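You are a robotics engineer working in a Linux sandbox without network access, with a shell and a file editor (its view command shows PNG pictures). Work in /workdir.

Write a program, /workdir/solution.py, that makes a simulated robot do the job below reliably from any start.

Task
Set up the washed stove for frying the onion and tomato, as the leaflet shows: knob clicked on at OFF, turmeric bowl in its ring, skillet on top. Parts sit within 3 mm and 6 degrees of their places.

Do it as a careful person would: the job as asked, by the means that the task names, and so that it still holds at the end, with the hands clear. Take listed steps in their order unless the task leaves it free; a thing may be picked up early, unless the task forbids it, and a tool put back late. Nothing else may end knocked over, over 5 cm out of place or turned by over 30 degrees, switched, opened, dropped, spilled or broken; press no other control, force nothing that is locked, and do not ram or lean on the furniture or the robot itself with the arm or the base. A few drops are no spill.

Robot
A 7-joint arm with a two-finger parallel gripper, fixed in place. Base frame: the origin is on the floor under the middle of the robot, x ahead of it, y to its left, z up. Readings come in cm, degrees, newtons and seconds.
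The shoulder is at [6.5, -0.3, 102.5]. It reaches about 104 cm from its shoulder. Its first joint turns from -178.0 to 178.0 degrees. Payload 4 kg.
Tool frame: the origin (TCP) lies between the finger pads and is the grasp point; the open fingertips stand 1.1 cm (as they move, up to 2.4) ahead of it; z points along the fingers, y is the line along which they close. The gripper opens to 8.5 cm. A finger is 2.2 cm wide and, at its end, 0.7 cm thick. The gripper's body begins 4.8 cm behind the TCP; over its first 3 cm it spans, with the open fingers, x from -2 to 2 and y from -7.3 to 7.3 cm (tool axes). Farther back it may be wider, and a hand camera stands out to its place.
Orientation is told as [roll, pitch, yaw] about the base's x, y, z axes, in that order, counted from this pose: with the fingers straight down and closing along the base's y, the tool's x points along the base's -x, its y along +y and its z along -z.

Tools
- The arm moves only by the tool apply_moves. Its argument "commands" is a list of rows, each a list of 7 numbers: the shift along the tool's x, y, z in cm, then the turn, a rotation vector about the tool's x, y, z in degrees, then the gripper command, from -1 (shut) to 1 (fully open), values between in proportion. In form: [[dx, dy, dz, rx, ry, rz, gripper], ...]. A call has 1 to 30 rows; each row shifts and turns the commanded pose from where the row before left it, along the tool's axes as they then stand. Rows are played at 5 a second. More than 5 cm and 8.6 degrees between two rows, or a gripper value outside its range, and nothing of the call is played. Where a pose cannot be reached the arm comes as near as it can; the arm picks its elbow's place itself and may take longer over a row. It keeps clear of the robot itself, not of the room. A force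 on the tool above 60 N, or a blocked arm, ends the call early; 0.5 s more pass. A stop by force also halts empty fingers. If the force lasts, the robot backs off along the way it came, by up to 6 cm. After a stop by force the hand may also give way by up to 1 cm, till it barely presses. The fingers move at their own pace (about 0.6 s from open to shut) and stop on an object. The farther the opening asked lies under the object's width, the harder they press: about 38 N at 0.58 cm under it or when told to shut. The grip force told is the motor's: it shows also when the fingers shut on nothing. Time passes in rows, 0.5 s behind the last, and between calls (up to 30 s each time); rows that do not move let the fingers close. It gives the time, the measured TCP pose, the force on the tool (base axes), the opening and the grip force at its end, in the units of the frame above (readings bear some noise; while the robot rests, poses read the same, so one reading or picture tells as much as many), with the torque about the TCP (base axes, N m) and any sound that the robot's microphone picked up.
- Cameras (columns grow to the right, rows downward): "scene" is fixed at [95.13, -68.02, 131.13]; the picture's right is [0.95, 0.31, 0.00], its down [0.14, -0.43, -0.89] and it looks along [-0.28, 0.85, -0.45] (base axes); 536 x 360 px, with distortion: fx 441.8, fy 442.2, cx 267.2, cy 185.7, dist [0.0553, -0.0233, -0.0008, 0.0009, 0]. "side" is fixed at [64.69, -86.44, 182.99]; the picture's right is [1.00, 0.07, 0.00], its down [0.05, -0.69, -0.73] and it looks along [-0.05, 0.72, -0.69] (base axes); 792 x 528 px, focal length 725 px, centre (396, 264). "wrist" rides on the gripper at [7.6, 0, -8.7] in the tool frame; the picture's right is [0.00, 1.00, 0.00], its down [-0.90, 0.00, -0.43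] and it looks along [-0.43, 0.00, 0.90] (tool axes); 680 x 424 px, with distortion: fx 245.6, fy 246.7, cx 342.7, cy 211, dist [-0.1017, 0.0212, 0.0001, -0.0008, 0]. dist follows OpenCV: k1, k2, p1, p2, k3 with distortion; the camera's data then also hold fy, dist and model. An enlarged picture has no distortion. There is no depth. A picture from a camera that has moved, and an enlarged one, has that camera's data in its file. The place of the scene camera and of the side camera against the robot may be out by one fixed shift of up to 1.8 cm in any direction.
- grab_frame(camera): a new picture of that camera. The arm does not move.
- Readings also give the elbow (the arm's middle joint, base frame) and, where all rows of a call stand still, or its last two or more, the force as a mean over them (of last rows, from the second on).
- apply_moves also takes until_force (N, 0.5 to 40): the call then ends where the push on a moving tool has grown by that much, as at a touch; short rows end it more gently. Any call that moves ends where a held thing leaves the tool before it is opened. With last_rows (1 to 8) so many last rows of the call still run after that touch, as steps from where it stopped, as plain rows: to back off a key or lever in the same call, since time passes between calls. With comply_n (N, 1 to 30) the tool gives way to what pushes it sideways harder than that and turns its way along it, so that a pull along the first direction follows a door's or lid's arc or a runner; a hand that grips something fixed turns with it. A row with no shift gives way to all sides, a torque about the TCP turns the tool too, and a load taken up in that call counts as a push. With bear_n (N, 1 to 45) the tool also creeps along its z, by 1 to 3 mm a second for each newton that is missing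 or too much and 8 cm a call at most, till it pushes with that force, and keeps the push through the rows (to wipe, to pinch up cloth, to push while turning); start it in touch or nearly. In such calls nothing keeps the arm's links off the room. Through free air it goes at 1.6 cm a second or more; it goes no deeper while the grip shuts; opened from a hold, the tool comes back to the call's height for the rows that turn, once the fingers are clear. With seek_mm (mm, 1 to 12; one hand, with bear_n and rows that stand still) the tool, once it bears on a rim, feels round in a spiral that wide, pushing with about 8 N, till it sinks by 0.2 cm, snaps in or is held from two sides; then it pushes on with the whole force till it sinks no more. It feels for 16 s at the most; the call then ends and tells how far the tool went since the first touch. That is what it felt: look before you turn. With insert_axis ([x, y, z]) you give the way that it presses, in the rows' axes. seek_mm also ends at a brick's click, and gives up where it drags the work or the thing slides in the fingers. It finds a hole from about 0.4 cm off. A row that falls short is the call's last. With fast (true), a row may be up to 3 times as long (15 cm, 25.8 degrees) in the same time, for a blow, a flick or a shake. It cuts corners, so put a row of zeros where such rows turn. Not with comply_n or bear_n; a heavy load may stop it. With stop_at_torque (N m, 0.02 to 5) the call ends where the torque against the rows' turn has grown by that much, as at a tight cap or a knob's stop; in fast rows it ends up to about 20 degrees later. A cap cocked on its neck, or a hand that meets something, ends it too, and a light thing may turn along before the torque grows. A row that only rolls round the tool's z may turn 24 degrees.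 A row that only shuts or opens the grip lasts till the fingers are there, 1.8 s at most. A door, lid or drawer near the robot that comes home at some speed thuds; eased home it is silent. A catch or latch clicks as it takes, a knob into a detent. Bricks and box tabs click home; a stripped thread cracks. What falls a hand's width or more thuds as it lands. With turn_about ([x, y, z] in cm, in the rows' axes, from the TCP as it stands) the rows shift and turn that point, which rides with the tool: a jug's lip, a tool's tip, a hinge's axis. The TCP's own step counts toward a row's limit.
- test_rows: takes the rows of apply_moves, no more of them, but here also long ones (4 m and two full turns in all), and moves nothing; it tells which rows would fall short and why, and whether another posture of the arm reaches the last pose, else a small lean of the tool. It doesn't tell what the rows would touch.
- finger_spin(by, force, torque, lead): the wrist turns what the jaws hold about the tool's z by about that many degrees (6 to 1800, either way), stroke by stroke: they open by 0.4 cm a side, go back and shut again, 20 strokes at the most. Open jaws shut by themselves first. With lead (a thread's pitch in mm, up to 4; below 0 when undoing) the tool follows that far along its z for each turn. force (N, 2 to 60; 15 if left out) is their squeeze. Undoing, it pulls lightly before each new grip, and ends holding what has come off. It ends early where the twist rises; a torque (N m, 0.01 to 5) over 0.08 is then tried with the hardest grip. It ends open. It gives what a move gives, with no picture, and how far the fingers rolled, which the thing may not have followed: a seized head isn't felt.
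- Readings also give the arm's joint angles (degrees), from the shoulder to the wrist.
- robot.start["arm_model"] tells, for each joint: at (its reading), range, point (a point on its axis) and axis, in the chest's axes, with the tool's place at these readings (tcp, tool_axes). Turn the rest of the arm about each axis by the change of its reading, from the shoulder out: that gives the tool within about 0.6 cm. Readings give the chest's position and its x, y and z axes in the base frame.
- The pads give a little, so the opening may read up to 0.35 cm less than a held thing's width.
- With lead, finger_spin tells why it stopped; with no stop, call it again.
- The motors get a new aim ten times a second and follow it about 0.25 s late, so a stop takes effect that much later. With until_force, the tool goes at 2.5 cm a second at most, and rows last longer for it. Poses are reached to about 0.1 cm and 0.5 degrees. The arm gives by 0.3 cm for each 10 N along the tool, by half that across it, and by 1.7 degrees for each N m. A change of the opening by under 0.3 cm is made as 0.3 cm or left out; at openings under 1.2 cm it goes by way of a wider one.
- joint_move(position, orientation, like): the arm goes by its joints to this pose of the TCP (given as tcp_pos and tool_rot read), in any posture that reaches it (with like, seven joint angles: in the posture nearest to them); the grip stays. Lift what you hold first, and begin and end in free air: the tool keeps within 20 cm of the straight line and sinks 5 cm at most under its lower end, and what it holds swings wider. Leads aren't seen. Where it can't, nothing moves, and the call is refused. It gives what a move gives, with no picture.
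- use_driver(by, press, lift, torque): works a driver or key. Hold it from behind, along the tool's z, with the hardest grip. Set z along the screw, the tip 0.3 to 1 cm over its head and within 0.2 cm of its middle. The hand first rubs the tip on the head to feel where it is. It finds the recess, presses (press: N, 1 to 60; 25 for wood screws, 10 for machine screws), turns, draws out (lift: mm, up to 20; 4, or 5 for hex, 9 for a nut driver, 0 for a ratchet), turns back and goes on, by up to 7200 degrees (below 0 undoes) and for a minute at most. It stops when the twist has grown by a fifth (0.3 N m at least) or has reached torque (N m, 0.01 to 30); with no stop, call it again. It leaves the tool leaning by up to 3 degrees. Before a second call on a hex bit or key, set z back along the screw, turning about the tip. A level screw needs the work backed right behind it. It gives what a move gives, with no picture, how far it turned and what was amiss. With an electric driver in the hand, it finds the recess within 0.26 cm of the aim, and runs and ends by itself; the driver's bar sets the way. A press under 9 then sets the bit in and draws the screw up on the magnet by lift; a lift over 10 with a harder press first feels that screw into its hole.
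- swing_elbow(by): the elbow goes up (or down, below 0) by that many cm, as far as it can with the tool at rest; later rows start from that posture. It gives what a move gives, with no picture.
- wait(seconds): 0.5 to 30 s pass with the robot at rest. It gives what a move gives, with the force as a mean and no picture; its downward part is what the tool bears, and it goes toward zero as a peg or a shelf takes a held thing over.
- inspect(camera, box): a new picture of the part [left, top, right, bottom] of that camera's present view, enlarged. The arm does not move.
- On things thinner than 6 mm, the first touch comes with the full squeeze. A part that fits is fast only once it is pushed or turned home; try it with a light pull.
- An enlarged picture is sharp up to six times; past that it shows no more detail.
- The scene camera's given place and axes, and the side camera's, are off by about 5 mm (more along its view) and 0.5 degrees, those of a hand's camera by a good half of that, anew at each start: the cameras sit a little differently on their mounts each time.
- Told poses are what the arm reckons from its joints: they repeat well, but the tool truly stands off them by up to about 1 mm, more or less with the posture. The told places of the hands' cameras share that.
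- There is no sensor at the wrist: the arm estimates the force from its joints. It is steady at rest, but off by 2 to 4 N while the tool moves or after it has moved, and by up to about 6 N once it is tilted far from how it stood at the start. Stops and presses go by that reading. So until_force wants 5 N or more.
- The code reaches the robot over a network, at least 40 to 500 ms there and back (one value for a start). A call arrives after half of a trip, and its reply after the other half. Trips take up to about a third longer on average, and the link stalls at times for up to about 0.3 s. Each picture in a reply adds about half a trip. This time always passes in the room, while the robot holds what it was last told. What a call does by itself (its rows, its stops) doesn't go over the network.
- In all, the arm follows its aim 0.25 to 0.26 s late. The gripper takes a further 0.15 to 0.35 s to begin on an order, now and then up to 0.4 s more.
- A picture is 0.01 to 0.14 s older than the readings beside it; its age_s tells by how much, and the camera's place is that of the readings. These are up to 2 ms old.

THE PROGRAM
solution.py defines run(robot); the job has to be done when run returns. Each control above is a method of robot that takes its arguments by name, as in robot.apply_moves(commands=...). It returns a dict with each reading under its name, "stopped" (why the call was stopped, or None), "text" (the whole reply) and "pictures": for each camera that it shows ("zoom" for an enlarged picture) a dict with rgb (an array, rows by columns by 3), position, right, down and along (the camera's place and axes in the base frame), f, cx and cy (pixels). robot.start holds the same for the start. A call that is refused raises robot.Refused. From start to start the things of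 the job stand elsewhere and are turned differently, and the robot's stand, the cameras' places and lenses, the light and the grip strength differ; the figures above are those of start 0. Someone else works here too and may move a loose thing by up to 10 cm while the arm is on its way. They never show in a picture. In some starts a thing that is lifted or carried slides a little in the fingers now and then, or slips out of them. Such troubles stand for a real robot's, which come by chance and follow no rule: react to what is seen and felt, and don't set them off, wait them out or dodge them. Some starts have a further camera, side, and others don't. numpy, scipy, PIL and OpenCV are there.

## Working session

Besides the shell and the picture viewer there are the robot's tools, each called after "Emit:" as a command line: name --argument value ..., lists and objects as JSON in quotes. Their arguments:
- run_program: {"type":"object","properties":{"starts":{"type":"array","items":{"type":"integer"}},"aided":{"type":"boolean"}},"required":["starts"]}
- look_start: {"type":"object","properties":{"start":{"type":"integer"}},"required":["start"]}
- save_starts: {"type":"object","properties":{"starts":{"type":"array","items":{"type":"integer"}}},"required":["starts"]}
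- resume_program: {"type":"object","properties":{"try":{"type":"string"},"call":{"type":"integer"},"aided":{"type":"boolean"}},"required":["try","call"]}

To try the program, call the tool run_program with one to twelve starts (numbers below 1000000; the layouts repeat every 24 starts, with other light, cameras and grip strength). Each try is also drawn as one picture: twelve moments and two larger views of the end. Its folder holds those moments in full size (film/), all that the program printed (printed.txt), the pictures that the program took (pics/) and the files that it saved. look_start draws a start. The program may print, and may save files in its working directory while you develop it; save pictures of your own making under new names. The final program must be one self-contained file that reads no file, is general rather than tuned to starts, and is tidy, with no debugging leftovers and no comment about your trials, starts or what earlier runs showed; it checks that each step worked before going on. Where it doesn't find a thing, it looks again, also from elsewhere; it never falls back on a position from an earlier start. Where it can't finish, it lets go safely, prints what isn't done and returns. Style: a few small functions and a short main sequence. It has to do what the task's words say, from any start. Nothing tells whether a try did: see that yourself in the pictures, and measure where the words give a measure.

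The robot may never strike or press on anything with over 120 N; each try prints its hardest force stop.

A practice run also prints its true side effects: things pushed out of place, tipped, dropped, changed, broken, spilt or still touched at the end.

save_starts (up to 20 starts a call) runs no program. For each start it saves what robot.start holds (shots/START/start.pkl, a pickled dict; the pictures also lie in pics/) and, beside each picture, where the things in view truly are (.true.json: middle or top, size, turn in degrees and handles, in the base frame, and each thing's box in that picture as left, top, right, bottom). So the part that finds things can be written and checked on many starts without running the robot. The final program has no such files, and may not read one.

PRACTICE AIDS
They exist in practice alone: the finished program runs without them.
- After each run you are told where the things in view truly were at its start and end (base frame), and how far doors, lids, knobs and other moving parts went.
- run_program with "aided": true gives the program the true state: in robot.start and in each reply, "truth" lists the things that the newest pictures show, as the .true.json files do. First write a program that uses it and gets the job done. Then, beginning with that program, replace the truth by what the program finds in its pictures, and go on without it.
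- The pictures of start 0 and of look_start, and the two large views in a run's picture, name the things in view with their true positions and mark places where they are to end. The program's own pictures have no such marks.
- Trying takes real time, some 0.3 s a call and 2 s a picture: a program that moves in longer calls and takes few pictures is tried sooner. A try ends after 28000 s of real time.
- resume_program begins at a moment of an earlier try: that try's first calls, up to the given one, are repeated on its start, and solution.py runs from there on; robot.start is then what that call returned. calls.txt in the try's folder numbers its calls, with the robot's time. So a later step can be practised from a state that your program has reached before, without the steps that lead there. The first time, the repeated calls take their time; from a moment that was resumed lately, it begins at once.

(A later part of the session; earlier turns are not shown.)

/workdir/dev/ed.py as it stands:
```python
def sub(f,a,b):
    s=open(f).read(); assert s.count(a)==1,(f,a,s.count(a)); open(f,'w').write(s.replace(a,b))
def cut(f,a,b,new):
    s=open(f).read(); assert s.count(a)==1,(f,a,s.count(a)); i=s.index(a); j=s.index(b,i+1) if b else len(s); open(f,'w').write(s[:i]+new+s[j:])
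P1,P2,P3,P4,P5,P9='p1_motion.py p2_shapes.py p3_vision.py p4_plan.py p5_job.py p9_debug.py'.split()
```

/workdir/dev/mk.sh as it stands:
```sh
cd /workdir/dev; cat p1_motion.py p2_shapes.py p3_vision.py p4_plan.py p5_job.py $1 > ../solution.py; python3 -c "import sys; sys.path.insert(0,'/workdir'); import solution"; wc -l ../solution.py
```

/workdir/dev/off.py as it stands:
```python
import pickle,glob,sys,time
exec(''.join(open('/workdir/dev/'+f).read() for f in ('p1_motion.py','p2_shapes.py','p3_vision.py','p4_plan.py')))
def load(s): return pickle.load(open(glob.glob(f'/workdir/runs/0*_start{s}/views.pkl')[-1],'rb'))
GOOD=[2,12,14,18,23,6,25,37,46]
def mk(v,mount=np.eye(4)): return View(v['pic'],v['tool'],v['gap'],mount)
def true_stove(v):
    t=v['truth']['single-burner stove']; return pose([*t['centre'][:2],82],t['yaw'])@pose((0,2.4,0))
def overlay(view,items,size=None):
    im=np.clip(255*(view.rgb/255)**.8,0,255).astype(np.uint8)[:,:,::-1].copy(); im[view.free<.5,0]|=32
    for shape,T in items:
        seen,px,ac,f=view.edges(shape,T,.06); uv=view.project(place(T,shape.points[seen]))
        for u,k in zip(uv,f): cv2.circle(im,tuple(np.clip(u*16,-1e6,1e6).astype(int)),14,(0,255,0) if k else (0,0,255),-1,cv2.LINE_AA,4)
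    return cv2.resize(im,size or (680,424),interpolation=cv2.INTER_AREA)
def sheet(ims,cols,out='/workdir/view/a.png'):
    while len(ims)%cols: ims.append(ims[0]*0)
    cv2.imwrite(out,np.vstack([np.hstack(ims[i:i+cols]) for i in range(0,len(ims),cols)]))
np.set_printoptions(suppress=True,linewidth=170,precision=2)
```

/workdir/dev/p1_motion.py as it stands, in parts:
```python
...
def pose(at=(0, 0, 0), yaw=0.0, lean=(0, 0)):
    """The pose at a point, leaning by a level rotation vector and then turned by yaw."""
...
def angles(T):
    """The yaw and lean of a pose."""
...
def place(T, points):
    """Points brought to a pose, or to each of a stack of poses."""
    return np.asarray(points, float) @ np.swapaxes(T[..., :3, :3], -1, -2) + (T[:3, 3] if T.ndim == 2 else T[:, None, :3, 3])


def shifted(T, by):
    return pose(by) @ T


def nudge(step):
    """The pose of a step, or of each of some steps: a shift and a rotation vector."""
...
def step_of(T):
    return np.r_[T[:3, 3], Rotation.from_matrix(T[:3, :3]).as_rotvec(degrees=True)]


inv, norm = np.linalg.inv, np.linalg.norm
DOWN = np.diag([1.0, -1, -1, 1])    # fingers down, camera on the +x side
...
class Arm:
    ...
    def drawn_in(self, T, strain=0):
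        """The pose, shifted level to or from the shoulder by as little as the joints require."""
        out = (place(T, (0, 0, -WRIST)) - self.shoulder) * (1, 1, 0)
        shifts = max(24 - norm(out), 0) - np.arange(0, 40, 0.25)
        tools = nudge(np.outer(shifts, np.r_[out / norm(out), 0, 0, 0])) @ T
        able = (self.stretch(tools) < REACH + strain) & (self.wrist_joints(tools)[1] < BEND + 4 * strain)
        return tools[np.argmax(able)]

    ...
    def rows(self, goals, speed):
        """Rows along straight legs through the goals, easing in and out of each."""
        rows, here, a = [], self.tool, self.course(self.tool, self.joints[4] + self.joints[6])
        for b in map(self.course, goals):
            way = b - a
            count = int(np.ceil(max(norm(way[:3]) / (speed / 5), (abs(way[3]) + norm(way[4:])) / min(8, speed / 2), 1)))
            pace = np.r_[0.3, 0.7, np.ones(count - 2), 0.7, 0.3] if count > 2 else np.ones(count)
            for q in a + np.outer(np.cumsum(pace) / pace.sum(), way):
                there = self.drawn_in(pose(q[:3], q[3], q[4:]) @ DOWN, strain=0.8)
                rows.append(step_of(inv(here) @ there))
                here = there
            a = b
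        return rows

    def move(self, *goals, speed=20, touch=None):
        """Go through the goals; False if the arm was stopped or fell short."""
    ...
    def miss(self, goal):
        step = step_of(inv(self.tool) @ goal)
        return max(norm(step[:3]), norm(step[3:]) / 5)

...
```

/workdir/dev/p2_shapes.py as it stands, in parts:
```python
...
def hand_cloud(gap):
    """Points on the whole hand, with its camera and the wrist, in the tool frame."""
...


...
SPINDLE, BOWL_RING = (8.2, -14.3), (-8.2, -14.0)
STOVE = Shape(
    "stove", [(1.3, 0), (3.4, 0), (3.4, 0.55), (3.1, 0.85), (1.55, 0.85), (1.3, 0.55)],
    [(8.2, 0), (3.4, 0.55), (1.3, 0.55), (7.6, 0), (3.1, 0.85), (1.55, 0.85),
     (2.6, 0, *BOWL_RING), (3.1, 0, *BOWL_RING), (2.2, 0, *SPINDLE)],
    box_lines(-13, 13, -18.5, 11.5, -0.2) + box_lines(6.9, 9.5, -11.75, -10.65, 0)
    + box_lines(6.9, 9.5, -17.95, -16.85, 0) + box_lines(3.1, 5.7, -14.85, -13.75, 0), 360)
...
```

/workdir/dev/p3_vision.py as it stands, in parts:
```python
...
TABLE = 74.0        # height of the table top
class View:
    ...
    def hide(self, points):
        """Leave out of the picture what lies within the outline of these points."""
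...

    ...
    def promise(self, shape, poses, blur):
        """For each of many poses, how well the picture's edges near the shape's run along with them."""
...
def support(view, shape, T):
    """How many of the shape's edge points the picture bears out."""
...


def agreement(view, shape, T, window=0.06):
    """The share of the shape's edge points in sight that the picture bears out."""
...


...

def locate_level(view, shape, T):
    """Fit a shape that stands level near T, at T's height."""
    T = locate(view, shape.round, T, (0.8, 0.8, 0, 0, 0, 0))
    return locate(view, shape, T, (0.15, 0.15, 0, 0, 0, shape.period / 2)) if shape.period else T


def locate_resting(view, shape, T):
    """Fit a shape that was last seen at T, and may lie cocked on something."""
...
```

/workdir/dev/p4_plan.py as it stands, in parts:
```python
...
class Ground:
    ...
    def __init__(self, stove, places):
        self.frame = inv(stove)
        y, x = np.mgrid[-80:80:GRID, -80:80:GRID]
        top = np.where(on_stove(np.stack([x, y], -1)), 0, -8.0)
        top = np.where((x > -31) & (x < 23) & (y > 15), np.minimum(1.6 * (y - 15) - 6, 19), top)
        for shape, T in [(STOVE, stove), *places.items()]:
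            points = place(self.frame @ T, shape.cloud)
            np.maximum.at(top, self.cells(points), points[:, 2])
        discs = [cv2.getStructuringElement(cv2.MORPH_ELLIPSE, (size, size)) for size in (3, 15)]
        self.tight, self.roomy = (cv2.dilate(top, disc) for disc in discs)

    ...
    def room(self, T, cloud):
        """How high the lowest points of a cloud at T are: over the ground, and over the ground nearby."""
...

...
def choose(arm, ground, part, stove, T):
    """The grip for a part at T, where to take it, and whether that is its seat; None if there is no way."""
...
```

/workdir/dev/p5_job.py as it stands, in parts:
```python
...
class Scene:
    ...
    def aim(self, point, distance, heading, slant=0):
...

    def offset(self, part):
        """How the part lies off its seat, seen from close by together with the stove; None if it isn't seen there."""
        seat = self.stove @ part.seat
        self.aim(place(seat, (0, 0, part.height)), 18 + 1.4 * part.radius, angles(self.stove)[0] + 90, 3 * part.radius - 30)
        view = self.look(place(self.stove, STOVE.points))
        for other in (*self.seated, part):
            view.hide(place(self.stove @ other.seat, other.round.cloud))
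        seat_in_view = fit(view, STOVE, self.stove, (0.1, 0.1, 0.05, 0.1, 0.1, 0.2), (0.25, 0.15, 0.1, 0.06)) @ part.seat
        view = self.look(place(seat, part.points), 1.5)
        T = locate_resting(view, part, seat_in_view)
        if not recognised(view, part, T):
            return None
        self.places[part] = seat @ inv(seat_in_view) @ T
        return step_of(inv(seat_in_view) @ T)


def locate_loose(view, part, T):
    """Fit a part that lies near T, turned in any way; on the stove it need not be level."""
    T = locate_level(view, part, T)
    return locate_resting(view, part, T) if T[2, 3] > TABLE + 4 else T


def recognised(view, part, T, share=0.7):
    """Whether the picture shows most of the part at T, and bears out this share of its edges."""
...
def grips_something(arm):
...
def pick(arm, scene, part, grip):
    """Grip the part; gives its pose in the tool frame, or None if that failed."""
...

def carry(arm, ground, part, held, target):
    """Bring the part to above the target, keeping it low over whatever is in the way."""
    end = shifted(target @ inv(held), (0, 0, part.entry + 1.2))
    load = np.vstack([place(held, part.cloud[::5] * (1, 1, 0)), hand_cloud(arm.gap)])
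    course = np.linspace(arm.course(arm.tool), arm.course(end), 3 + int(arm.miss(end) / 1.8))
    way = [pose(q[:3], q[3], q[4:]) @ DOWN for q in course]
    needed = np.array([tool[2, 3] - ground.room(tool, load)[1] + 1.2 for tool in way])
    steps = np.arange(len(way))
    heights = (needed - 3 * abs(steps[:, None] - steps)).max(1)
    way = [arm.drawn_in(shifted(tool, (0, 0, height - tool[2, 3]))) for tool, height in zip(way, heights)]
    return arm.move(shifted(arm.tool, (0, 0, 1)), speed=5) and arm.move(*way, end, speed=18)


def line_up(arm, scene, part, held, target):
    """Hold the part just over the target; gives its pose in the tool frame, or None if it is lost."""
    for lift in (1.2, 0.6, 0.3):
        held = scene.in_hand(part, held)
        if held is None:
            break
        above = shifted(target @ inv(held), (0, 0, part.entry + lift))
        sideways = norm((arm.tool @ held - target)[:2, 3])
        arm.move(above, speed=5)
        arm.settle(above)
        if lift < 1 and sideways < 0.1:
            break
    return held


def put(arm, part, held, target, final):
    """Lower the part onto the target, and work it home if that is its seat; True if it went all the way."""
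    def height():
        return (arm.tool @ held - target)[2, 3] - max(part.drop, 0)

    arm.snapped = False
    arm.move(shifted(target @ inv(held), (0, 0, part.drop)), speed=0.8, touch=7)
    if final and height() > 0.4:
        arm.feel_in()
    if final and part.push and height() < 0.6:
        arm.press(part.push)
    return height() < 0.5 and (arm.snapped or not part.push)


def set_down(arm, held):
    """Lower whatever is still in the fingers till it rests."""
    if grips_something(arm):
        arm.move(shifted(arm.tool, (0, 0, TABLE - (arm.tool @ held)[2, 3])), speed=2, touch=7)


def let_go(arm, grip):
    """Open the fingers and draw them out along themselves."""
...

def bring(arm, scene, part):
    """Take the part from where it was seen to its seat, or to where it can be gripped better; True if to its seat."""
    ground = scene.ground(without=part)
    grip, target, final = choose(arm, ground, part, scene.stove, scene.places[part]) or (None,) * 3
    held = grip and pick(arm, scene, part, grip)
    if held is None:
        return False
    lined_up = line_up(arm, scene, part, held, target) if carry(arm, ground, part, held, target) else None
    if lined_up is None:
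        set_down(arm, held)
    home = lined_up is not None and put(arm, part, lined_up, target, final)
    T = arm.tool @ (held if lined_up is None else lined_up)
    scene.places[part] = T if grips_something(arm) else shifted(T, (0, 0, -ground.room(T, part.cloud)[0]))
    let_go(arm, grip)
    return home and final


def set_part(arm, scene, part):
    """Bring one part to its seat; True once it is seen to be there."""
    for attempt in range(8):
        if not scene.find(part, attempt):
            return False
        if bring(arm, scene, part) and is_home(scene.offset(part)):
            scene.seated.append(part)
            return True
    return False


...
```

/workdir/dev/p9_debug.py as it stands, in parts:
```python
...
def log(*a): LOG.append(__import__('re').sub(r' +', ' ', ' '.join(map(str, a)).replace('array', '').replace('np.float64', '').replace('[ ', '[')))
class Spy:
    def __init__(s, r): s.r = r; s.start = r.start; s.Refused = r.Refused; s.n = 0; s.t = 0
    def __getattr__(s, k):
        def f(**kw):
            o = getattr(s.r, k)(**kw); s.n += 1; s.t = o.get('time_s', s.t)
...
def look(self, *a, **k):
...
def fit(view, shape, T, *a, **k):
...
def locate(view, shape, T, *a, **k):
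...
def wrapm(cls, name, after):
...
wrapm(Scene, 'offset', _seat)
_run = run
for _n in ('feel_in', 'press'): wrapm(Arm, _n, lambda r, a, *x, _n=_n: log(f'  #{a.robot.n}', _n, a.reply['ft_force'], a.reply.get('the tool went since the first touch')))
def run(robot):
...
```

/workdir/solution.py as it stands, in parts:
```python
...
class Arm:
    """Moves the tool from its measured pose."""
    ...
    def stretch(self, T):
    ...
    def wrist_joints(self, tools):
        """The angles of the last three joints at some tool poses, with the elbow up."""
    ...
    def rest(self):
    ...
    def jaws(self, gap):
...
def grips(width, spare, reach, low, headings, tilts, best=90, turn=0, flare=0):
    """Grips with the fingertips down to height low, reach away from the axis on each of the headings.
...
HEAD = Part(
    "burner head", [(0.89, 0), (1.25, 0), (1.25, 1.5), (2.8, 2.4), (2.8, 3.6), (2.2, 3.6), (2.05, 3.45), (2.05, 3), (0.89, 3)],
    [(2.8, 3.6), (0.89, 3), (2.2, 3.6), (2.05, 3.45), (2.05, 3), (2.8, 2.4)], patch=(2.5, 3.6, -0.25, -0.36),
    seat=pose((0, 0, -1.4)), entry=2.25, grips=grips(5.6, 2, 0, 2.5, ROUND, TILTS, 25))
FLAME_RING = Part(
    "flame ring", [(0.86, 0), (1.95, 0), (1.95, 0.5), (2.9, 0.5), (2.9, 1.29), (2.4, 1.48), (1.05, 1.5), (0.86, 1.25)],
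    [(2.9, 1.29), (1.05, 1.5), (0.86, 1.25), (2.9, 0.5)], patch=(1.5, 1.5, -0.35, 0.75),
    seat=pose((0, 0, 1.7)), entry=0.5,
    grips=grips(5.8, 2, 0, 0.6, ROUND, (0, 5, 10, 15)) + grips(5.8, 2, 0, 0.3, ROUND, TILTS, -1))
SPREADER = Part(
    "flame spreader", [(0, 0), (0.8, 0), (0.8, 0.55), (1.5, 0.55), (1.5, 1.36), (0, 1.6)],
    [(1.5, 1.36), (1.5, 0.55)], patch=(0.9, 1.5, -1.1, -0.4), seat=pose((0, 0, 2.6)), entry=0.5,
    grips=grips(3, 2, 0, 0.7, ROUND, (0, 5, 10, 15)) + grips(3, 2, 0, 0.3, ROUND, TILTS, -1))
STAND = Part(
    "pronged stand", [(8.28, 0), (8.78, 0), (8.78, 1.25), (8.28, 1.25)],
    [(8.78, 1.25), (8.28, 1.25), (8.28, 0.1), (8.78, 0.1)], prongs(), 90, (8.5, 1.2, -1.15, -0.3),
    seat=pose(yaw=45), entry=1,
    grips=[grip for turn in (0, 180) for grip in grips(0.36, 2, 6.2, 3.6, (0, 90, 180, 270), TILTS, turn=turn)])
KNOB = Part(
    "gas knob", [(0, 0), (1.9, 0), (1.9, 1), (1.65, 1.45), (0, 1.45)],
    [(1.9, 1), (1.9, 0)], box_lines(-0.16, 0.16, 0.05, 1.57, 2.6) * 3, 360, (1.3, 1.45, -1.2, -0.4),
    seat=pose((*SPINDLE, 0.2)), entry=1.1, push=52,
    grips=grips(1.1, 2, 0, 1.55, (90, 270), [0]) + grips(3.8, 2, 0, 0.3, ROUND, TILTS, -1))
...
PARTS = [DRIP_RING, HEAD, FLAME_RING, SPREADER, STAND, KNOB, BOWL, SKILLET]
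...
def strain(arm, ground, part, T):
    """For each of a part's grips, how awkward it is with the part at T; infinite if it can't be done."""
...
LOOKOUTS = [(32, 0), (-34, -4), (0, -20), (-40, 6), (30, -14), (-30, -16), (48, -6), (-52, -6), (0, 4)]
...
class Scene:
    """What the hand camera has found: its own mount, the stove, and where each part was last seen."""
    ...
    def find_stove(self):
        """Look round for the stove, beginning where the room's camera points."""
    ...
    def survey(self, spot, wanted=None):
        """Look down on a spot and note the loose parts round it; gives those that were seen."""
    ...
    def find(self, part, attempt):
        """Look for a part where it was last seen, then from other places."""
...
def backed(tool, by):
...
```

```bash
cd /workdir/dev && cat > e20.py <<'E'
from ed import *
sub(P1,'''                there = self.drawn_in(pose(q[:3], q[3], q[4:]) @ DOWN, strain=0.8)
                rows.append(step_of(inv(here) @ there))
                here = there
''','''                there = self.drawn_in(pose(q[:3], q[3], q[4:]) @ DOWN, strain=0.8)
                step = step_of(inv(here) @ there)
                for share in range(int(max(norm(step[:3]) / 4.9, norm(step[3:]) / 8.4)) + 1, 0, -1):
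                    rows.append(step_of(inv(here) @ there) / share)
                    here = here @ nudge(rows[-1])
''')
sub(P4,'''        for shape, T in [(STOVE, stove), *places.items()]:
''','''        top[np.hypot(x - SPINDLE[0], y - SPINDLE[1]) < 0.6] = 1.4
        for shape, T in [(STOVE, stove), *places.items()]:
''')
cut(P5,'def carry(','def line_up','''def carry(arm, ground, part, held, target):
    """Lift the part clear of whatever is in the way, and bring it level to above the target."""
    end = shifted(target @ inv(held), (0, 0, part.entry + 1.2))
    load = np.vstack([place(held, part.cloud[::5]), hand_cloud(arm.gap)])
    course = np.linspace(arm.course(arm.tool), arm.course(end), 3 + int(arm.miss(end)))
    way = [pose(q[:3], q[3], q[4:]) @ DOWN for q in course]
    height = max(end[2, 3], *(tool[2, 3] - ground.room(tool, load)[1] + 2 for tool in way))
    up, over = (arm.drawn_in(shifted(tool, (0, 0, height - tool[2, 3]))) for tool in (arm.tool, end))
    return arm.move(up, speed=6) and arm.move(over, end, speed=14)


''')
sub(P3,'''def locate_level(''','''def hunt(view, shape, stacks, spread):
    """The best fit of a shape among very many poses, given as stacks that each share one turn."""
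    scores = [view.promise(shape, poses, 0.3) for poses in stacks]
    best = np.argsort([-score.max() for score in scores])[:5]
    fits = [locate(view, shape, stacks[i][np.argmax(scores[i])], spread) for i in best]
    return max(fits, key=lambda T: support(view, shape, T))


def scatter(T, reach):
    """A pose shifted to each point of a level grid within reach."""
    x, y = np.mgrid[-reach:reach:0.5, -reach:reach:0.5]
    return nudge(np.c_[x.ravel(), y.ravel(), np.zeros((x.size, 4))][np.hypot(x, y).ravel() < reach]) @ T


def locate_level(''')
cut(P5,'    def offset(self','def locate_loose','''    def see_stove(self, part, T):
        """The stove's pose as it looks from here, past a part at T; if it has been moved, that is noted."""
        view = self.look(place(self.stove, STOVE.points))
        for other in self.seated:
            view.hide(place(self.places[other], other.round.cloud))
        view.hide(place(T, part.round.cloud))
        seen = fit(view, STOVE, self.stove, (0.1, 0.1, 0.05, 0.1, 0.1, 0.2), (0.25, 0.15, 0.1, 0.06))
        if agreement(view, STOVE, seen) < 0.6:
            stacks = [scatter(self.stove @ pose(yaw=yaw), 11) for yaw in range(-20, 21, 2)]
            moved = hunt(view, STOVE, stacks, (0.5, 0.5, 0, 0, 0, 2))
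            if agreement(view, STOVE, moved) > max(0.6, 1.4 * agreement(view, STOVE, seen)):
                self.places |= {other: moved @ inv(self.stove) @ self.places[other] for other in self.seated}
                self.stove = seen = moved
        return seen

    def offset(self, part):
        """How the part lies off its seat, seen from close by together with the stove; None if it isn't seen there."""
        seat = self.stove @ part.seat
        self.aim(place(seat, (0, 0, part.height)), 18 + 1.4 * part.radius, angles(self.stove)[0] + 90, 3 * part.radius - 30)
        seat = self.see_stove(part, seat) @ part.seat
        view = self.look(place(seat, part.points), 1.5)
        T = locate_resting(view, part, seat)
        if not recognised(view, part, T):
            return None
        self.places[part] = self.stove @ part.seat @ inv(seat) @ T
        return step_of(inv(seat) @ T)


''')
cut(P5,'def bring(','def set_part','''def deliver(arm, scene, part, held, target, final):
    """Put the held part on the target, lifting it for another go if it sticks.

    Gives its last known pose in the tool frame, and whether it went all the way.
    """
    for attempt in range(3 if final else 1):
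        stove = scene.stove
        if attempt:
            arm.move(shifted(arm.tool, (0, 0, part.entry + 0.5)), speed=4)
        scene.see_stove(part, arm.tool @ held)
        target = scene.stove @ inv(stove) @ target
        if scene.stove is not stove and not carry(arm, scene.ground(without=part), part, held, target):
            break
        lined_up = line_up(arm, scene, part, held, target)
        if lined_up is None:
            break
        held = lined_up
        if put(arm, part, held, target, final):
            return held, True
    return held, False


def bring(arm, scene, part):
    """Take the part from where it was seen to its seat, or to where it can be gripped better; True if to its seat."""
    ground = scene.ground(without=part)
    grip, target, final = choose(arm, ground, part, scene.stove, scene.places[part]) or (None,) * 3
    held = grip and pick(arm, scene, part, grip)
    if held is None:
        return False
    home = carry(arm, ground, part, held, target)
    if home:
        held, home = deliver(arm, scene, part, held, target, final)
    if not home:
        set_down(arm, held)
    T = arm.tool @ held
    scene.places[part] = T if grips_something(arm) else shifted(T, (0, 0, -ground.room(T, part.cloud)[0]))
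    let_go(arm, grip)
    return home and final


''')
sub(P5,'''    if grips_something(arm):
        arm.move(shifted(arm.tool, (0, 0, TABLE''','''    if grips_something(arm) and arm.reply["ft_force"][2] < 4:
        arm.move(shifted(arm.tool, (0, 0, TABLE''')
sub(P5,'''    return height() < 0.5 and (arm.snapped or not part.push)''','''    return height() < 0.5 and (arm.snapped or not (final and part.push))''')
sub(P9,'''_run = run
''','''def _sto(r, s, p, T):
    v = VIEWS[-1]; log(f'  #{s.arm.robot.n} see_stove v{len(VIEWS) - 1}', [f'{f[3]:.2f}' for f in v['fits']], step_of(inv(v['stove']) @ r), 'MOVED' if s.stove is not v['stove'] else '')
wrapm(Scene, 'see_stove', _sto)
_run = run
''')
E
python3 e20.py && sh mk.sh p9_debug.py
```

```text
1119 ../solution.py
```

Emit:
run_program --starts '[1,8,9,10,11,12,13,15]' --aided true

```text
start 1: the program ran to its end; ended at 505 s after 300 calls; force stops 0; side effects: none; picture: runs/020_start1/film.png
truly, at the start (base frame, cm): single-burner stove middle [68.1, 33.2, 78.6], turned -45.0 degrees; drip ring middle [88.2, -6.1, 74.7], turned 42.0 degrees; burner head middle [44.1, 39.0, 75.8], turned 75.0 degrees; flame ring middle [36.2, 52.6, 74.7], turned 38.0 degrees; flame spreader middle [34.7, 42.6, 74.8], turned -127.0 degrees; pronged stand middle [52.4, 58.0, 76.7], turned -54.0 degrees; turmeric bowl middle [77.3, 10.3, 75.3], turned -61.0 degrees; onion skillet middle [101.7, 13.4, 76.8], turned -30.0 degrees; gas knob middle [24.8, 63.4, 75.3], turned 132.0 degrees
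truly, at the end (base frame, cm): single-burner stove middle [68.0, 33.2, 78.6], turned -45.0 degrees; drip ring middle [69.8, 34.8, 82.7], turned 90.0 degrees; burner head middle [69.8, 34.9, 82.4], turned 53.0 degrees; flame ring middle [69.8, 34.9, 84.4], turned 9.0 degrees; flame spreader middle [69.9, 34.9, 85.4], turned -157.0 degrees; pronged stand middle [69.8, 34.9, 84.7], turned -135.0 degrees; turmeric bowl middle [54.2, 30.8, 83.3], turned -46.0 degrees; onion skillet middle [74.8, 29.8, 90.3], turned -45.0 degrees; gas knob middle [65.5, 19.0, 83.5], turned -46.0 degrees
The stove is set up.

start 8: the program ran to its end; ended at 464 s after 290 calls; force stops 0; side effects: none; picture: runs/020_start8/film.png
truly, at the start (base frame, cm): single-burner stove middle [66.1, 24.2, 78.6], turned -44.0 degrees; drip ring middle [83.7, -14.6, 74.7], turned -180.0 degrees; burner head middle [43.1, 28.5, 75.8], turned -68.0 degrees; flame ring middle [39.0, 37.3, 74.7], turned -46.0 degrees; flame spreader middle [32.2, 35.1, 74.8], turned -140.0 degrees; pronged stand middle [54.3, 50.7, 76.7], turned -54.0 degrees; turmeric bowl middle [75.8, 1.5, 75.3], turned -108.0 degrees; onion skillet middle [98.4, 2.3, 76.8], turned -45.0 degrees; gas knob middle [37.3, 61.3, 75.3], turned -115.0 degrees
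truly, at the end (base frame, cm): single-burner stove middle [66.1, 24.2, 78.6], turned -44.0 degrees; drip ring middle [67.7, 26.0, 82.7], turned 170.0 degrees; burner head middle [67.8, 26.0, 82.4], turned -52.0 degrees; flame ring middle [67.9, 26.0, 84.4], turned -78.0 degrees; flame spreader middle [67.9, 26.0, 85.4], turned 176.0 degrees; pronged stand middle [67.8, 26.0, 84.7], turned -134.0 degrees; turmeric bowl middle [52.2, 21.6, 83.3], turned -76.0 degrees; onion skillet middle [72.9, 20.8, 90.3], turned -45.0 degrees; gas knob middle [63.8, 10.0, 83.5], turned -45.0 degrees
The stove is set up.

start 9: the program ran to its end; ended at 453 s after 279 calls; force stops 0; side effects: none; picture: runs/020_start9/film.png
truly, at the start (base frame, cm): single-burner stove middle [55.7, 27.6, 78.6], turned -44.0 degrees; drip ring middle [68.0, -4.8, 74.7], turned -46.0 degrees; burner head middle [31.7, 37.0, 75.8], turned -174.0 degrees; flame ring middle [23.3, 49.0, 74.7], turned 16.0 degrees; flame spreader middle [18.5, 36.3, 74.8], turned -137.0 degrees; pronged stand middle [40.6, 52.8, 76.7], turned -137.0 degrees; turmeric bowl middle [62.8, 7.7, 75.3], turned 37.0 degrees; onion skillet middle [86.3, 9.6, 76.8], turned -45.0 degrees; gas knob middle [20.1, 57.8, 75.3], turned -40.0 degrees; leaflet middle [78.2, 50.9, 87.3], turned -48.0 degrees
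truly, at the end (base frame, cm): single-burner stove middle [55.7, 27.6, 78.6], turned -44.0 degrees; drip ring middle [57.5, 29.3, 82.7], turned -1.0 degrees; burner head middle [57.4, 29.3, 82.4], turned 153.0 degrees; flame ring middle [57.5, 29.3, 84.4], turned -32.0 degrees; flame spreader middle [57.5, 29.3, 85.4], turned -180.0 degrees; pronged stand middle [57.3, 29.2, 84.7], turned 135.0 degrees; turmeric bowl middle [41.7, 25.0, 83.3], turned 98.0 degrees; onion skillet middle [62.4, 24.2, 90.3], turned -45.0 degrees; gas knob middle [53.3, 13.4, 83.5], turned -45.0 degrees
The stove is set up.

start 10: the program ran to its end; ended at 446 s after 299 calls; force stops 0; side effects: none; picture: runs/020_start10/film.png
truly, at the start (base frame, cm): single-burner stove middle [65.5, 30.1, 78.6], turned -45.0 degrees; drip ring middle [86.2, -7.3, 74.7], turned -152.0 degrees; burner head middle [39.2, 34.3, 75.8], turned 158.0 degrees; flame ring middle [26.0, 43.4, 74.7], turned 38.0 degrees; flame spreader middle [34.4, 65.2, 74.8], turned 131.0 degrees; pronged stand middle [48.0, 46.6, 76.7], turned 132.0 degrees; turmeric bowl middle [77.3, 11.2, 75.3], turned -28.0 degrees; onion skillet middle [97.4, 12.9, 76.8], turned -44.0 degrees; gas knob middle [43.3, 62.0, 75.3], turned 56.0 degrees
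truly, at the end (base frame, cm): single-burner stove middle [65.5, 30.2, 78.6], turned -45.0 degrees; drip ring middle [67.1, 31.9, 82.7], turned -135.0 degrees; burner head middle [67.1, 31.9, 82.4], turned 143.0 degrees; flame ring middle [67.1, 31.9, 84.4], turned 8.0 degrees; flame spreader middle [67.1, 31.9, 85.4], turned 102.0 degrees; pronged stand middle [67.1, 32.0, 84.7], turned 45.0 degrees; turmeric bowl middle [51.3, 27.8, 83.3], turned 4.0 degrees; onion skillet middle [72.1, 26.8, 90.3], turned -46.0 degrees; gas knob middle [62.9, 15.9, 83.5], turned -46.0 degrees
The stove is set up.

start 11: the program ran to its end; ended at 478 s after 277 calls; force stops 0; side effects: none; picture: runs/020_start11/film.png
truly, at the start (base frame, cm): single-burner stove middle [56.9, 27.6, 78.6], turned -45.0 degrees; drip ring middle [77.5, -3.6, 74.7], turned 41.0 degrees; burner head middle [23.2, 54.7, 75.8], turned 41.0 degrees; flame ring middle [38.1, 36.8, 74.7], turned -24.0 degrees; flame spreader middle [15.3, 57.2, 74.8], turned -21.0 degrees; pronged stand middle [44.7, 58.2, 76.7], turned 152.0 degrees; turmeric bowl middle [67.6, 10.6, 75.3], turned -162.0 degrees; onion skillet middle [90.7, 13.0, 76.8], turned -41.0 degrees; gas knob middle [26.7, 64.7, 75.3], turned 77.0 degrees
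truly, at the end (base frame, cm): single-burner stove middle [56.9, 27.6, 78.6], turned -45.0 degrees; drip ring middle [58.7, 29.2, 82.7], turned 42.0 degrees; burner head middle [58.6, 29.3, 82.4], turned -3.0 degrees; flame ring middle [58.6, 29.3, 84.4], turned -100.0 degrees; flame spreader middle [58.6, 29.3, 85.4], turned -63.0 degrees; pronged stand middle [58.6, 29.3, 84.7], turned 135.0 degrees; turmeric bowl middle [42.9, 25.3, 83.3], turned -106.0 degrees; onion skillet middle [63.6, 24.2, 90.3], turned -46.0 degrees; gas knob middle [54.2, 13.4, 83.5], turned -46.0 degrees
The stove is set up.

start 12: the program ran to its end; ended at 461 s after 278 calls; force stops 0; side effects: none; picture: runs/020_start12/film.png
truly, at the start (base frame, cm): single-burner stove middle [59.0, 31.6, 78.6], turned -44.0 degrees; drip ring middle [80.0, -5.0, 74.7], turned -135.0 degrees; burner head middle [38.1, 37.3, 75.8], turned -146.0 degrees; flame ring middle [23.3, 42.3, 74.7], turned -159.0 degrees; flame spreader middle [23.0, 61.3, 74.8], turned -27.0 degrees; pronged stand middle [42.8, 54.3, 76.7], turned -35.0 degrees; turmeric bowl middle [71.2, 6.9, 75.3], turned -171.0 degrees; onion skillet middle [95.8, 17.3, 76.8], turned 38.0 degrees; gas knob middle [14.2, 53.6, 75.3], turned 38.0 degrees
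truly, at the end (base frame, cm): single-burner stove middle [59.0, 31.6, 78.6], turned -44.0 degrees; drip ring middle [60.8, 33.3, 82.7], turned -117.0 degrees; burner head middle [60.7, 33.3, 82.4], turned 139.0 degrees; flame ring middle [60.8, 33.3, 84.4], turned 154.0 degrees; flame spreader middle [60.8, 33.3, 85.4], turned -71.0 degrees; pronged stand middle [60.7, 33.3, 84.7], turned -134.0 degrees; turmeric bowl middle [45.0, 29.1, 83.3], turned -138.0 degrees; onion skillet middle [65.8, 28.1, 90.3], turned -46.0 degrees; gas knob middle [56.6, 17.3, 83.5], turned -44.0 degrees
The stove is set up.

start 13: the program ran to its end; ended at 667 s after 346 calls; force stops 0; side effects: none; picture: runs/020_start13/film.png
truly, at the start (base frame, cm): single-burner stove middle [67.3, 31.7, 78.6], turned -45.0 degrees; drip ring middle [87.2, -6.9, 74.7], turned -46.0 degrees; burner head middle [29.7, 45.2, 75.8], turned 73.0 degrees; flame ring middle [39.8, 29.5, 74.7], turned -45.0 degrees; flame spreader middle [32.2, 66.2, 74.8], turned -77.0 degrees; pronged stand middle [53.0, 52.7, 76.7], turned 129.0 degrees; turmeric bowl middle [75.4, 6.8, 75.3], turned -89.0 degrees; onion skillet middle [99.1, 11.1, 76.8], turned -42.0 degrees; gas knob middle [34.8, 37.8, 75.3], turned -11.0 degrees
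truly, at the end (base frame, cm): single-burner stove middle [67.3, 31.7, 78.6], turned -45.0 degrees; drip ring middle [69.1, 33.3, 82.7], turned -33.0 degrees; burner head middle [69.1, 33.3, 82.4], turned 42.0 degrees; flame ring middle [69.0, 33.3, 84.4], turned -57.0 degrees; flame spreader middle [69.1, 33.3, 86.0], turned 152.0 degrees; pronged stand middle [69.1, 33.3, 84.7], turned 45.0 degrees; turmeric bowl middle [53.4, 29.4, 83.3], turned -59.0 degrees; onion skillet middle [74.1, 28.1, 90.3], turned -46.0 degrees; gas knob middle [64.6, 17.5, 83.5], turned -46.0 degrees
The stove is set up.

start 15: the program ran to its end; ended at 597 s after 364 calls; force stops 0; side effects: none; picture: runs/020_start15/film.png
truly, at the start (base frame, cm): single-burner stove middle [59.3, 23.2, 78.6], turned -45.0 degrees; drip ring middle [74.4, -11.8, 74.7], turned 150.0 degrees; burner head middle [36.7, 28.2, 75.8], turned 27.0 degrees; flame ring middle [32.4, 37.1, 74.7], turned -2.0 degrees; flame spreader middle [21.8, 43.8, 74.8], turned 133.0 degrees; pronged stand middle [46.8, 50.3, 76.7], turned -73.0 degrees; turmeric bowl middle [63.5, -1.0, 75.3], turned -54.0 degrees; onion skillet middle [90.3, 6.9, 76.8], turned -38.0 degrees; gas knob middle [24.9, 51.3, 75.3], turned 174.0 degrees
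truly, at the end (base frame, cm): single-burner stove middle [59.3, 23.2, 78.6], turned -45.0 degrees; drip ring middle [61.0, 24.9, 82.7], turned 157.0 degrees; burner head middle [61.1, 24.9, 82.4], turned 56.0 degrees; flame ring middle [61.1, 24.9, 84.4], turned -47.0 degrees; flame spreader middle [61.1, 24.9, 85.4], turned 88.0 degrees; pronged stand middle [61.0, 24.9, 84.7], turned -136.0 degrees; turmeric bowl middle [45.2, 20.8, 83.3], turned -10.0 degrees; onion skillet middle [65.9, 19.7, 90.3], turned -46.0 degrees; gas knob middle [56.7, 9.0, 83.5], turned -44.0 degrees
The stove is set up.
```

```bash
cd /workdir/dev && python3 sm.py 020; sed -n '/FLAME SPREADER/,/PRONGED/p' ../runs/020_start13/log.txt | cut -c1-170 | grep -v "hand (" | head -50; grep -h "see_stove" ../runs/020_start1/log.txt | cut -c1-120
```

```text
020_start1: True err [0.08 0.05 0.1 ] yaw 0.2  |dring 8/10 |head feel 4/10 |fring PICKFAIL |fring 9/10 |spre 10/21 |stan 4/10 |knob~ |knob 16/11 |bowl 9/20 |skil 1/4 || calls 300 time 505.2
020_start8:  JTrue err [-0.03 0.22 0.05] yaw -0.0  |dring PICKFAIL |dring 8/10 |head 4/9 |fring 9/16 |spre 4/16 |stan 4/8 |knob 17/9 |bowl 4/7 |skil CARRYFAIL#255 |skil 17/0 || calls 290 time 463.6
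020_start9: True err [0.11 -0.08 0.02] yaw -0.5  |dring J 12/13 |head 3/4 |fring 9/4 |spre 8/13 |stan THUD CARRYFAIL#153 |stan 15/15 |knob 9/6 |bowl 8/6 |skil 9/10 || calls 279 time 453.0
020_start10: True err [-0.3 0.01 -0.14] yaw -0.1  |dring 11/10 |head 6/0 |fring 9/10 |spre 4/10 |stan 13/14 |knob~ |knob 10/9 |bowl 16/20 |skil 9/18 || calls 299 time 446.0
020_start11: True err [-0.03 0.01 0.07] yaw -0.3  |dring CARRYFAIL#41 |dring 9/14 |head 5/10 |fring 1/0 |spre 4/0 |stan 6/0 |knob 13/9 |bowl 6/10 |skil 6/13 || calls 277 time 477.6
020_start12: True err [0.1 -0.04 0.01] yaw -0.6  |dring 9/13 |head 6/4 |fring 10/13 |spre 6/13 |stan 6/4 |knob 13/5 |bowl 12/15 |skil 15/10 || calls 278 time 461.1
020_start13: True err [0.13 0.11 0.14] yaw -0.5  |dring CARRYFAIL#52 |dring 5/14 |head feel 10/10 |fring 8/10 |spre THUD CARRYFAIL#149 |spre PICKFAIL |spre PICKFAIL |spre CARRYFAIL#192 |spre 8/14 |stan 4/14 |knob 15/9 |bowl 4/14 |skil 9/11 || calls 346 time 666.4
020_start15: True err [0.03 -0.2 -0.09] yaw -0.3  |dring PICKFAIL |dring 5/0 |head 6/10 |fring 5/10 |spre CARRYFAIL#135 |spre 6/10 |stan CARRYFAIL#179 |stan CARRYFAIL#193 |stan 2/0 |knob~ CARRYFAIL#240 |knob~ |knob feel 6/2 |bowl 13/10 |skil 11/14 || calls 364 time 597.4
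FLAME SPREADER t=289 final=True twist 7>1 tilt 10
 #146 pick True v55 q=0.91/1 gap 2.97 err [-0.1 0.04 0.16] yaw 0.0 truetilt 0 vs plan [-0.04 -0.01 -0.02 -0.14 0.2 -0.19]
 #148 row 13: the held thing left the tool F=[-0.5, 0.5, -0.1] thud
 #149 carry False gap 0.00
 #155 survey v57 ['stan', 'knob', 'spre!0.9']
FLAME SPREADER t=317 final=True twist 120>1 tilt 10
 #166 pick False v58 q=1.00/1 gap 4.64 err [0.14 0.18 -0.04] yaw 0.0 truetilt 168 vs plan False
 #170 survey v60 ['stan', 'spre']
FLAME SPREADER t=349 final=True twist 122>1 tilt 15
 #180 pick False v61 q=1.00/1 gap 4.59 err [0.34 -0.21 -0.15] yaw 0.0 truetilt 180 vs plan False
 #184 survey v63 ['stan', 'knob', 'spre']
FLAME SPREADER t=379 final=True twist 105>1 tilt 10
 #190 pick True v64 q=0.98/1 gap 2.97 err [0.06 0.03 -0.13] yaw 0.0 truetilt 180 vs plan [-0.02 0.06 -0.02 0.03 0.08 -0.2 ]
 #191 row 7: the held thing left the tool F=[0.9, -1.0, 0.7] 
 #192 carry False gap 0.00
 #198 survey v66 ['stan', 'spre']
FLAME SPREADER t=409 final=True twist 90>1 tilt 10
 #205 pick True v67 q=0.86/1 gap 2.97 err [0. 0.03 -0.1 ] yaw 0.0 truetilt 180 vs plan [0.04 -0.03 0.03 0.14 0.05 -0.3 ]
 #207 carry True gap 2.97
 #208 see_stove v68 ['0.54', '0.60', '0.59', '0.58', '0.44', '0.50'] [-0.07 -0.08 -0.01 0.06 0.01 0.03] 
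 #216 put True [0.01 0.05 0.29 0.16 -0.02 -0.32] F [0.6, 1.3, 3.7]
 #222 see_stove v71 ['0.81'] [0.01 -0. -0.04 0.15 -0.06 -0.06] 
 #223 seated True v72 q=1.00/1 [0.07 0.04 0.21 -0.09 0. 0. ] stove [0.01 -0. -0.04] | true (([0.14, 0. , 0.6 ]), 0)
 #227 survey v74 ['stan']
PRONGED STAND t=463 final=True twist 39>-31 tilt 0
 #41 see_stove v22 ['0.70'] [-0.02 -0.07 0.05 -0.03 -0.02 -0.03] 
 #55 see_stove v25 ['0.78'] [-0.02 -0.02 -0.07 0.02 -0.21 0.02] 
 #69 see_stove v30 ['0.56', '0.55', '0.56', '0.55', '0.17', '0.39'] [-0.06 -0.07 -0.06 0.1 0.06 0.09] 
 #82 see_stove v33 ['0.83'] [-0.04 -0.03 -0.05 -0.01 -0.14 -0.01] 
 #101 see_stove v41 ['0.56', '0.54', '0.54', '0.54', '0.54', '0.43'] [-0.09 -0.09 -0.03 0.11 0.05 0.1 ] 
 #113 see_stove v44 ['0.82'] [-0.02 -0.02 -0.06 -0. -0.19 0.02] 
 #127 see_stove v49 ['0.64'] [-0.06 -0.04 -0.05 0.07 0.08 0.09] 
 #141 see_stove v52 ['0.82'] [-0.01 -0.04 -0.06 0.04 -0.12 -0.05] 
 #156 see_stove v57 ['0.84'] [-0.02 -0.03 0.06 -0.08 -0.12 -0.02] 
 #174 see_stove v61 ['0.88'] [-0.01 0. -0.08 -0.05 -0.09 -0.07] 
 #188 see_stove v66 ['0.87'] [0.03 -0.03 0.06 -0.07 -0.08 -0.2 ] 
 #211 see_stove v72 ['0.83'] [-0.02 -0. 0.02 0.01 0.02 -0.06] 
 #237 see_stove v75 ['0.81'] [-0.06 0.08 -0.01 0.05 0.02 0.16] 
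 #250 see_stove v80 ['0.80'] [0.03 -0.01 0.09 -0.06 -0.05 -0.12] 
 #266 see_stove v83 ['0.71'] [0.08 0.01 0.03 -0.04 -0.02 -0.13] 
 #282 see_stove v88 ['0.43', '0.33', '0.30', '0.33', '0.24', '0.46'] [-0.01 0.01 -0.03 0.03 -0.02 0.1 ] 
 #298 see_stove v92 ['0.69'] [-0.02 -0.01 -0.04 -0.01 -0.03 0.09] 
```

```bash
cd /workdir/dev && sed -n '/#155 survey/,/#184/p' ../runs/020_start13/log.txt | cut -c1-150; sed -n 155,167p ../runs/020_start13/calls.txt | tr '\n' ';'; python3 sv.py r020_start13 55 56 57 58 69 72
```

```text
 #155 survey v57 ['stan', 'knob', 'spre!0.9']
FLAME SPREADER t=317 final=True twist 120>1 tilt 10
 #166 pick False v58 q=1.00/1 gap 4.64 err [0.14 0.18 -0.04] yaw 0.0 truetilt 168 vs plan False
 #170 survey v60 ['stan', 'spre']
FLAME SPREADER t=349 final=True twist 122>1 tilt 15
 #180 pick False v61 q=1.00/1 gap 4.59 err [0.34 -0.21 -0.15] yaw 0.0 truetilt 180 vs plan False
 #184 survey v63 ['stan', 'knob', 'spre']
155 320.7 s inspect;156 327.3 s apply_moves;157 327.5 s inspect;158 329.2 s apply_moves;159 330.3 s apply_moves;160 331.5 s apply_moves;161 333.8 s apply_moves;162 335.1 s wait;163 336.6 s apply_moves;164 338.4 s apply_moves;165 340.5 s apply_moves;166 341.8 s wait;167 344.0 s apply_moves;
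```

View /workdir/view/a.png

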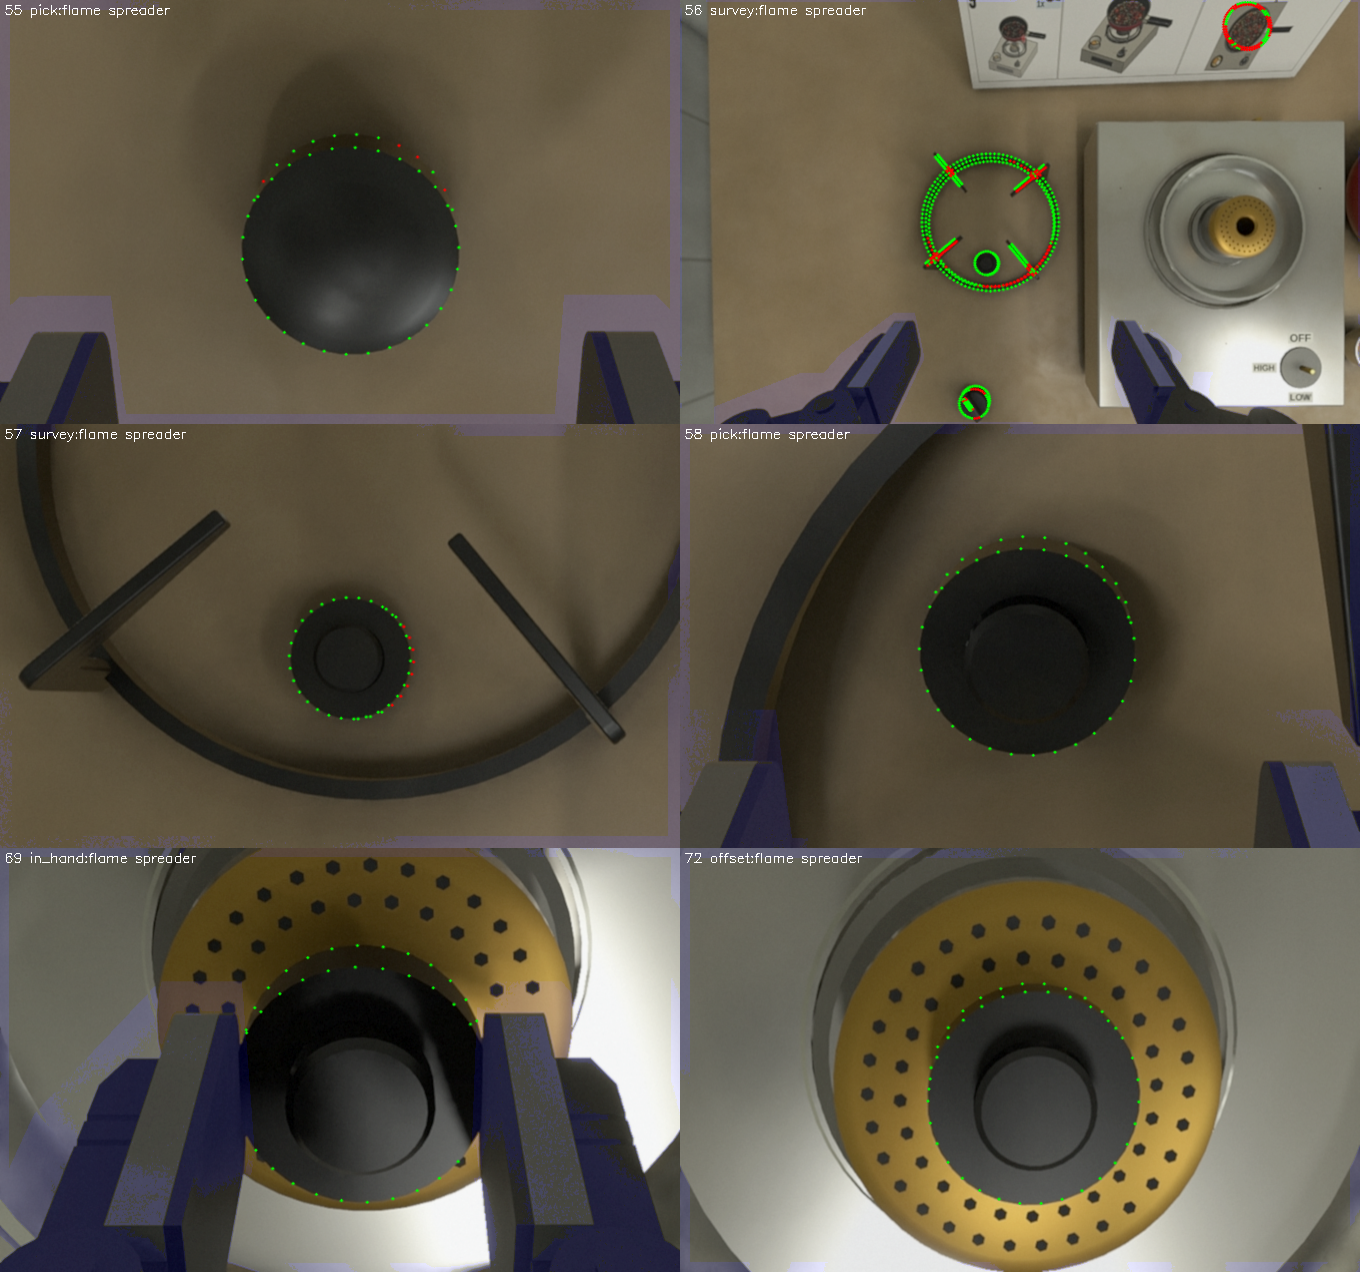

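```bash
cd /workdir/dev && cp ../solution.py sol_020.py && cat > p8_drop.py <<'E'


# ======== data collection: topple parts and photograph them
def _run(robot):
    arm = Arm(robot); scene = Scene(arm); scene.find_stove()
    rng = np.random.default_rng(int(abs(scene.stove[0, 3] * 1000)))
    for spot in LOOKOUTS[:6]:
        if len(scene.places) < len(PARTS): scene.survey(place(scene.stove, (*spot, 0)))
    done = []
    for part in (HEAD, FLAME_RING, SPREADER, KNOB, STAND):
        for attempt in range(2):
            if not scene.find(part, attempt): break
            ground = scene.ground(without=part); T = scene.places[part]
            cost = strain(arm, ground, part, T) + [(-g.cost * .3 if part is not STAND else g.cost) + 100 * (g.width == 1.1) for g in part.grips]
            if cost.min() > 50: break
            grip = part.grips[np.argmin(cost)]
            held = pick(arm, scene, part, grip)
            if held is None: continue
            arm.move(arm.drawn_in(shifted(arm.tool, (0, 0, 18))), speed=10)
            best = None
            want = rng.choice([75, 100, 120, 135]) if part is not STAND else 0
            for k in range(3000):
                xy = (rng.uniform(-40, -20), rng.uniform(-8, 8)) if rng.random() < .75 else (rng.uniform(-8, 8), rng.uniform(-10, 5))
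                if part is STAND: xy = (rng.uniform(-21, -14), rng.uniform(-8, 5))
                a = rng.uniform(0, 6.3)
                P = pose(place(scene.stove, (*xy, 0)), rng.uniform(0, 360), (want - k / 60 * (want > 0)) * np.array([np.cos(a), np.sin(a)]))
                tool = P @ inv(held)
                up = 1 - min(ground.room(tool, hand_cloud(8))[1], ground.room(P, part.cloud)[1] - 1)
                tool = shifted(tool, (0, 0, up)); j = abs(np.ravel(arm.wrist_joints(tool[None])))
                if tool[2, 2] < -.2 and 35 < arm.stretch(shifted(tool, (0, 0, 8))) < 70 and j[0] < 70 and 20 < j[1] < 105 and j[2] < 140: best = tool; break
            if best is None: best = arm.tool
            arm.move(arm.drawn_in(shifted(best, (0, 0, max(99 - best[2, 3], 0)))), best, speed=14)
            log('drop', part.name, want, k, 'height', ground.room(arm.tool @ held, part.cloud)[0])
            arm.jaws(grip.width + 2.5); arm.rest()
            at = (arm.tool @ held)[:3, 3]; at[2] = TABLE
            arm.move(arm.drawn_in(backed(arm.tool, 4)), speed=8)
            arm.robot.wait(seconds=2)
            ahead = angles(scene.stove)[0] + 90
            del scene.places[part]
            CTX[0] = 'wide:' + part.name
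            for turn, slant in ((0, -5), (70, -30)):
                scene.aim(at + (0, 0, 3), 32, ahead + turn, slant); scene.look(at + (0, 0, 3), 15)
            c = np.array(TRUTH[part.name]['centre']); log('  at', c - at, TRUTH[part.name]['tilt'])
            if c[2] > 70:
                CTX[0] = 'near:' + part.name
                for turn, slant in ((0, 0), (70, -35), (-70, -35)):
                    scene.aim(c, 22 + part.radius, ahead + turn, slant); scene.look(c - (0, 0, 1), part.radius + 2)
                scene.places[part] = pose(c - (0, 0, 0))
            break
E
sh mk.sh "p9_debug.py p8_drop.py"
```

```text
1168 ../solution.py
```

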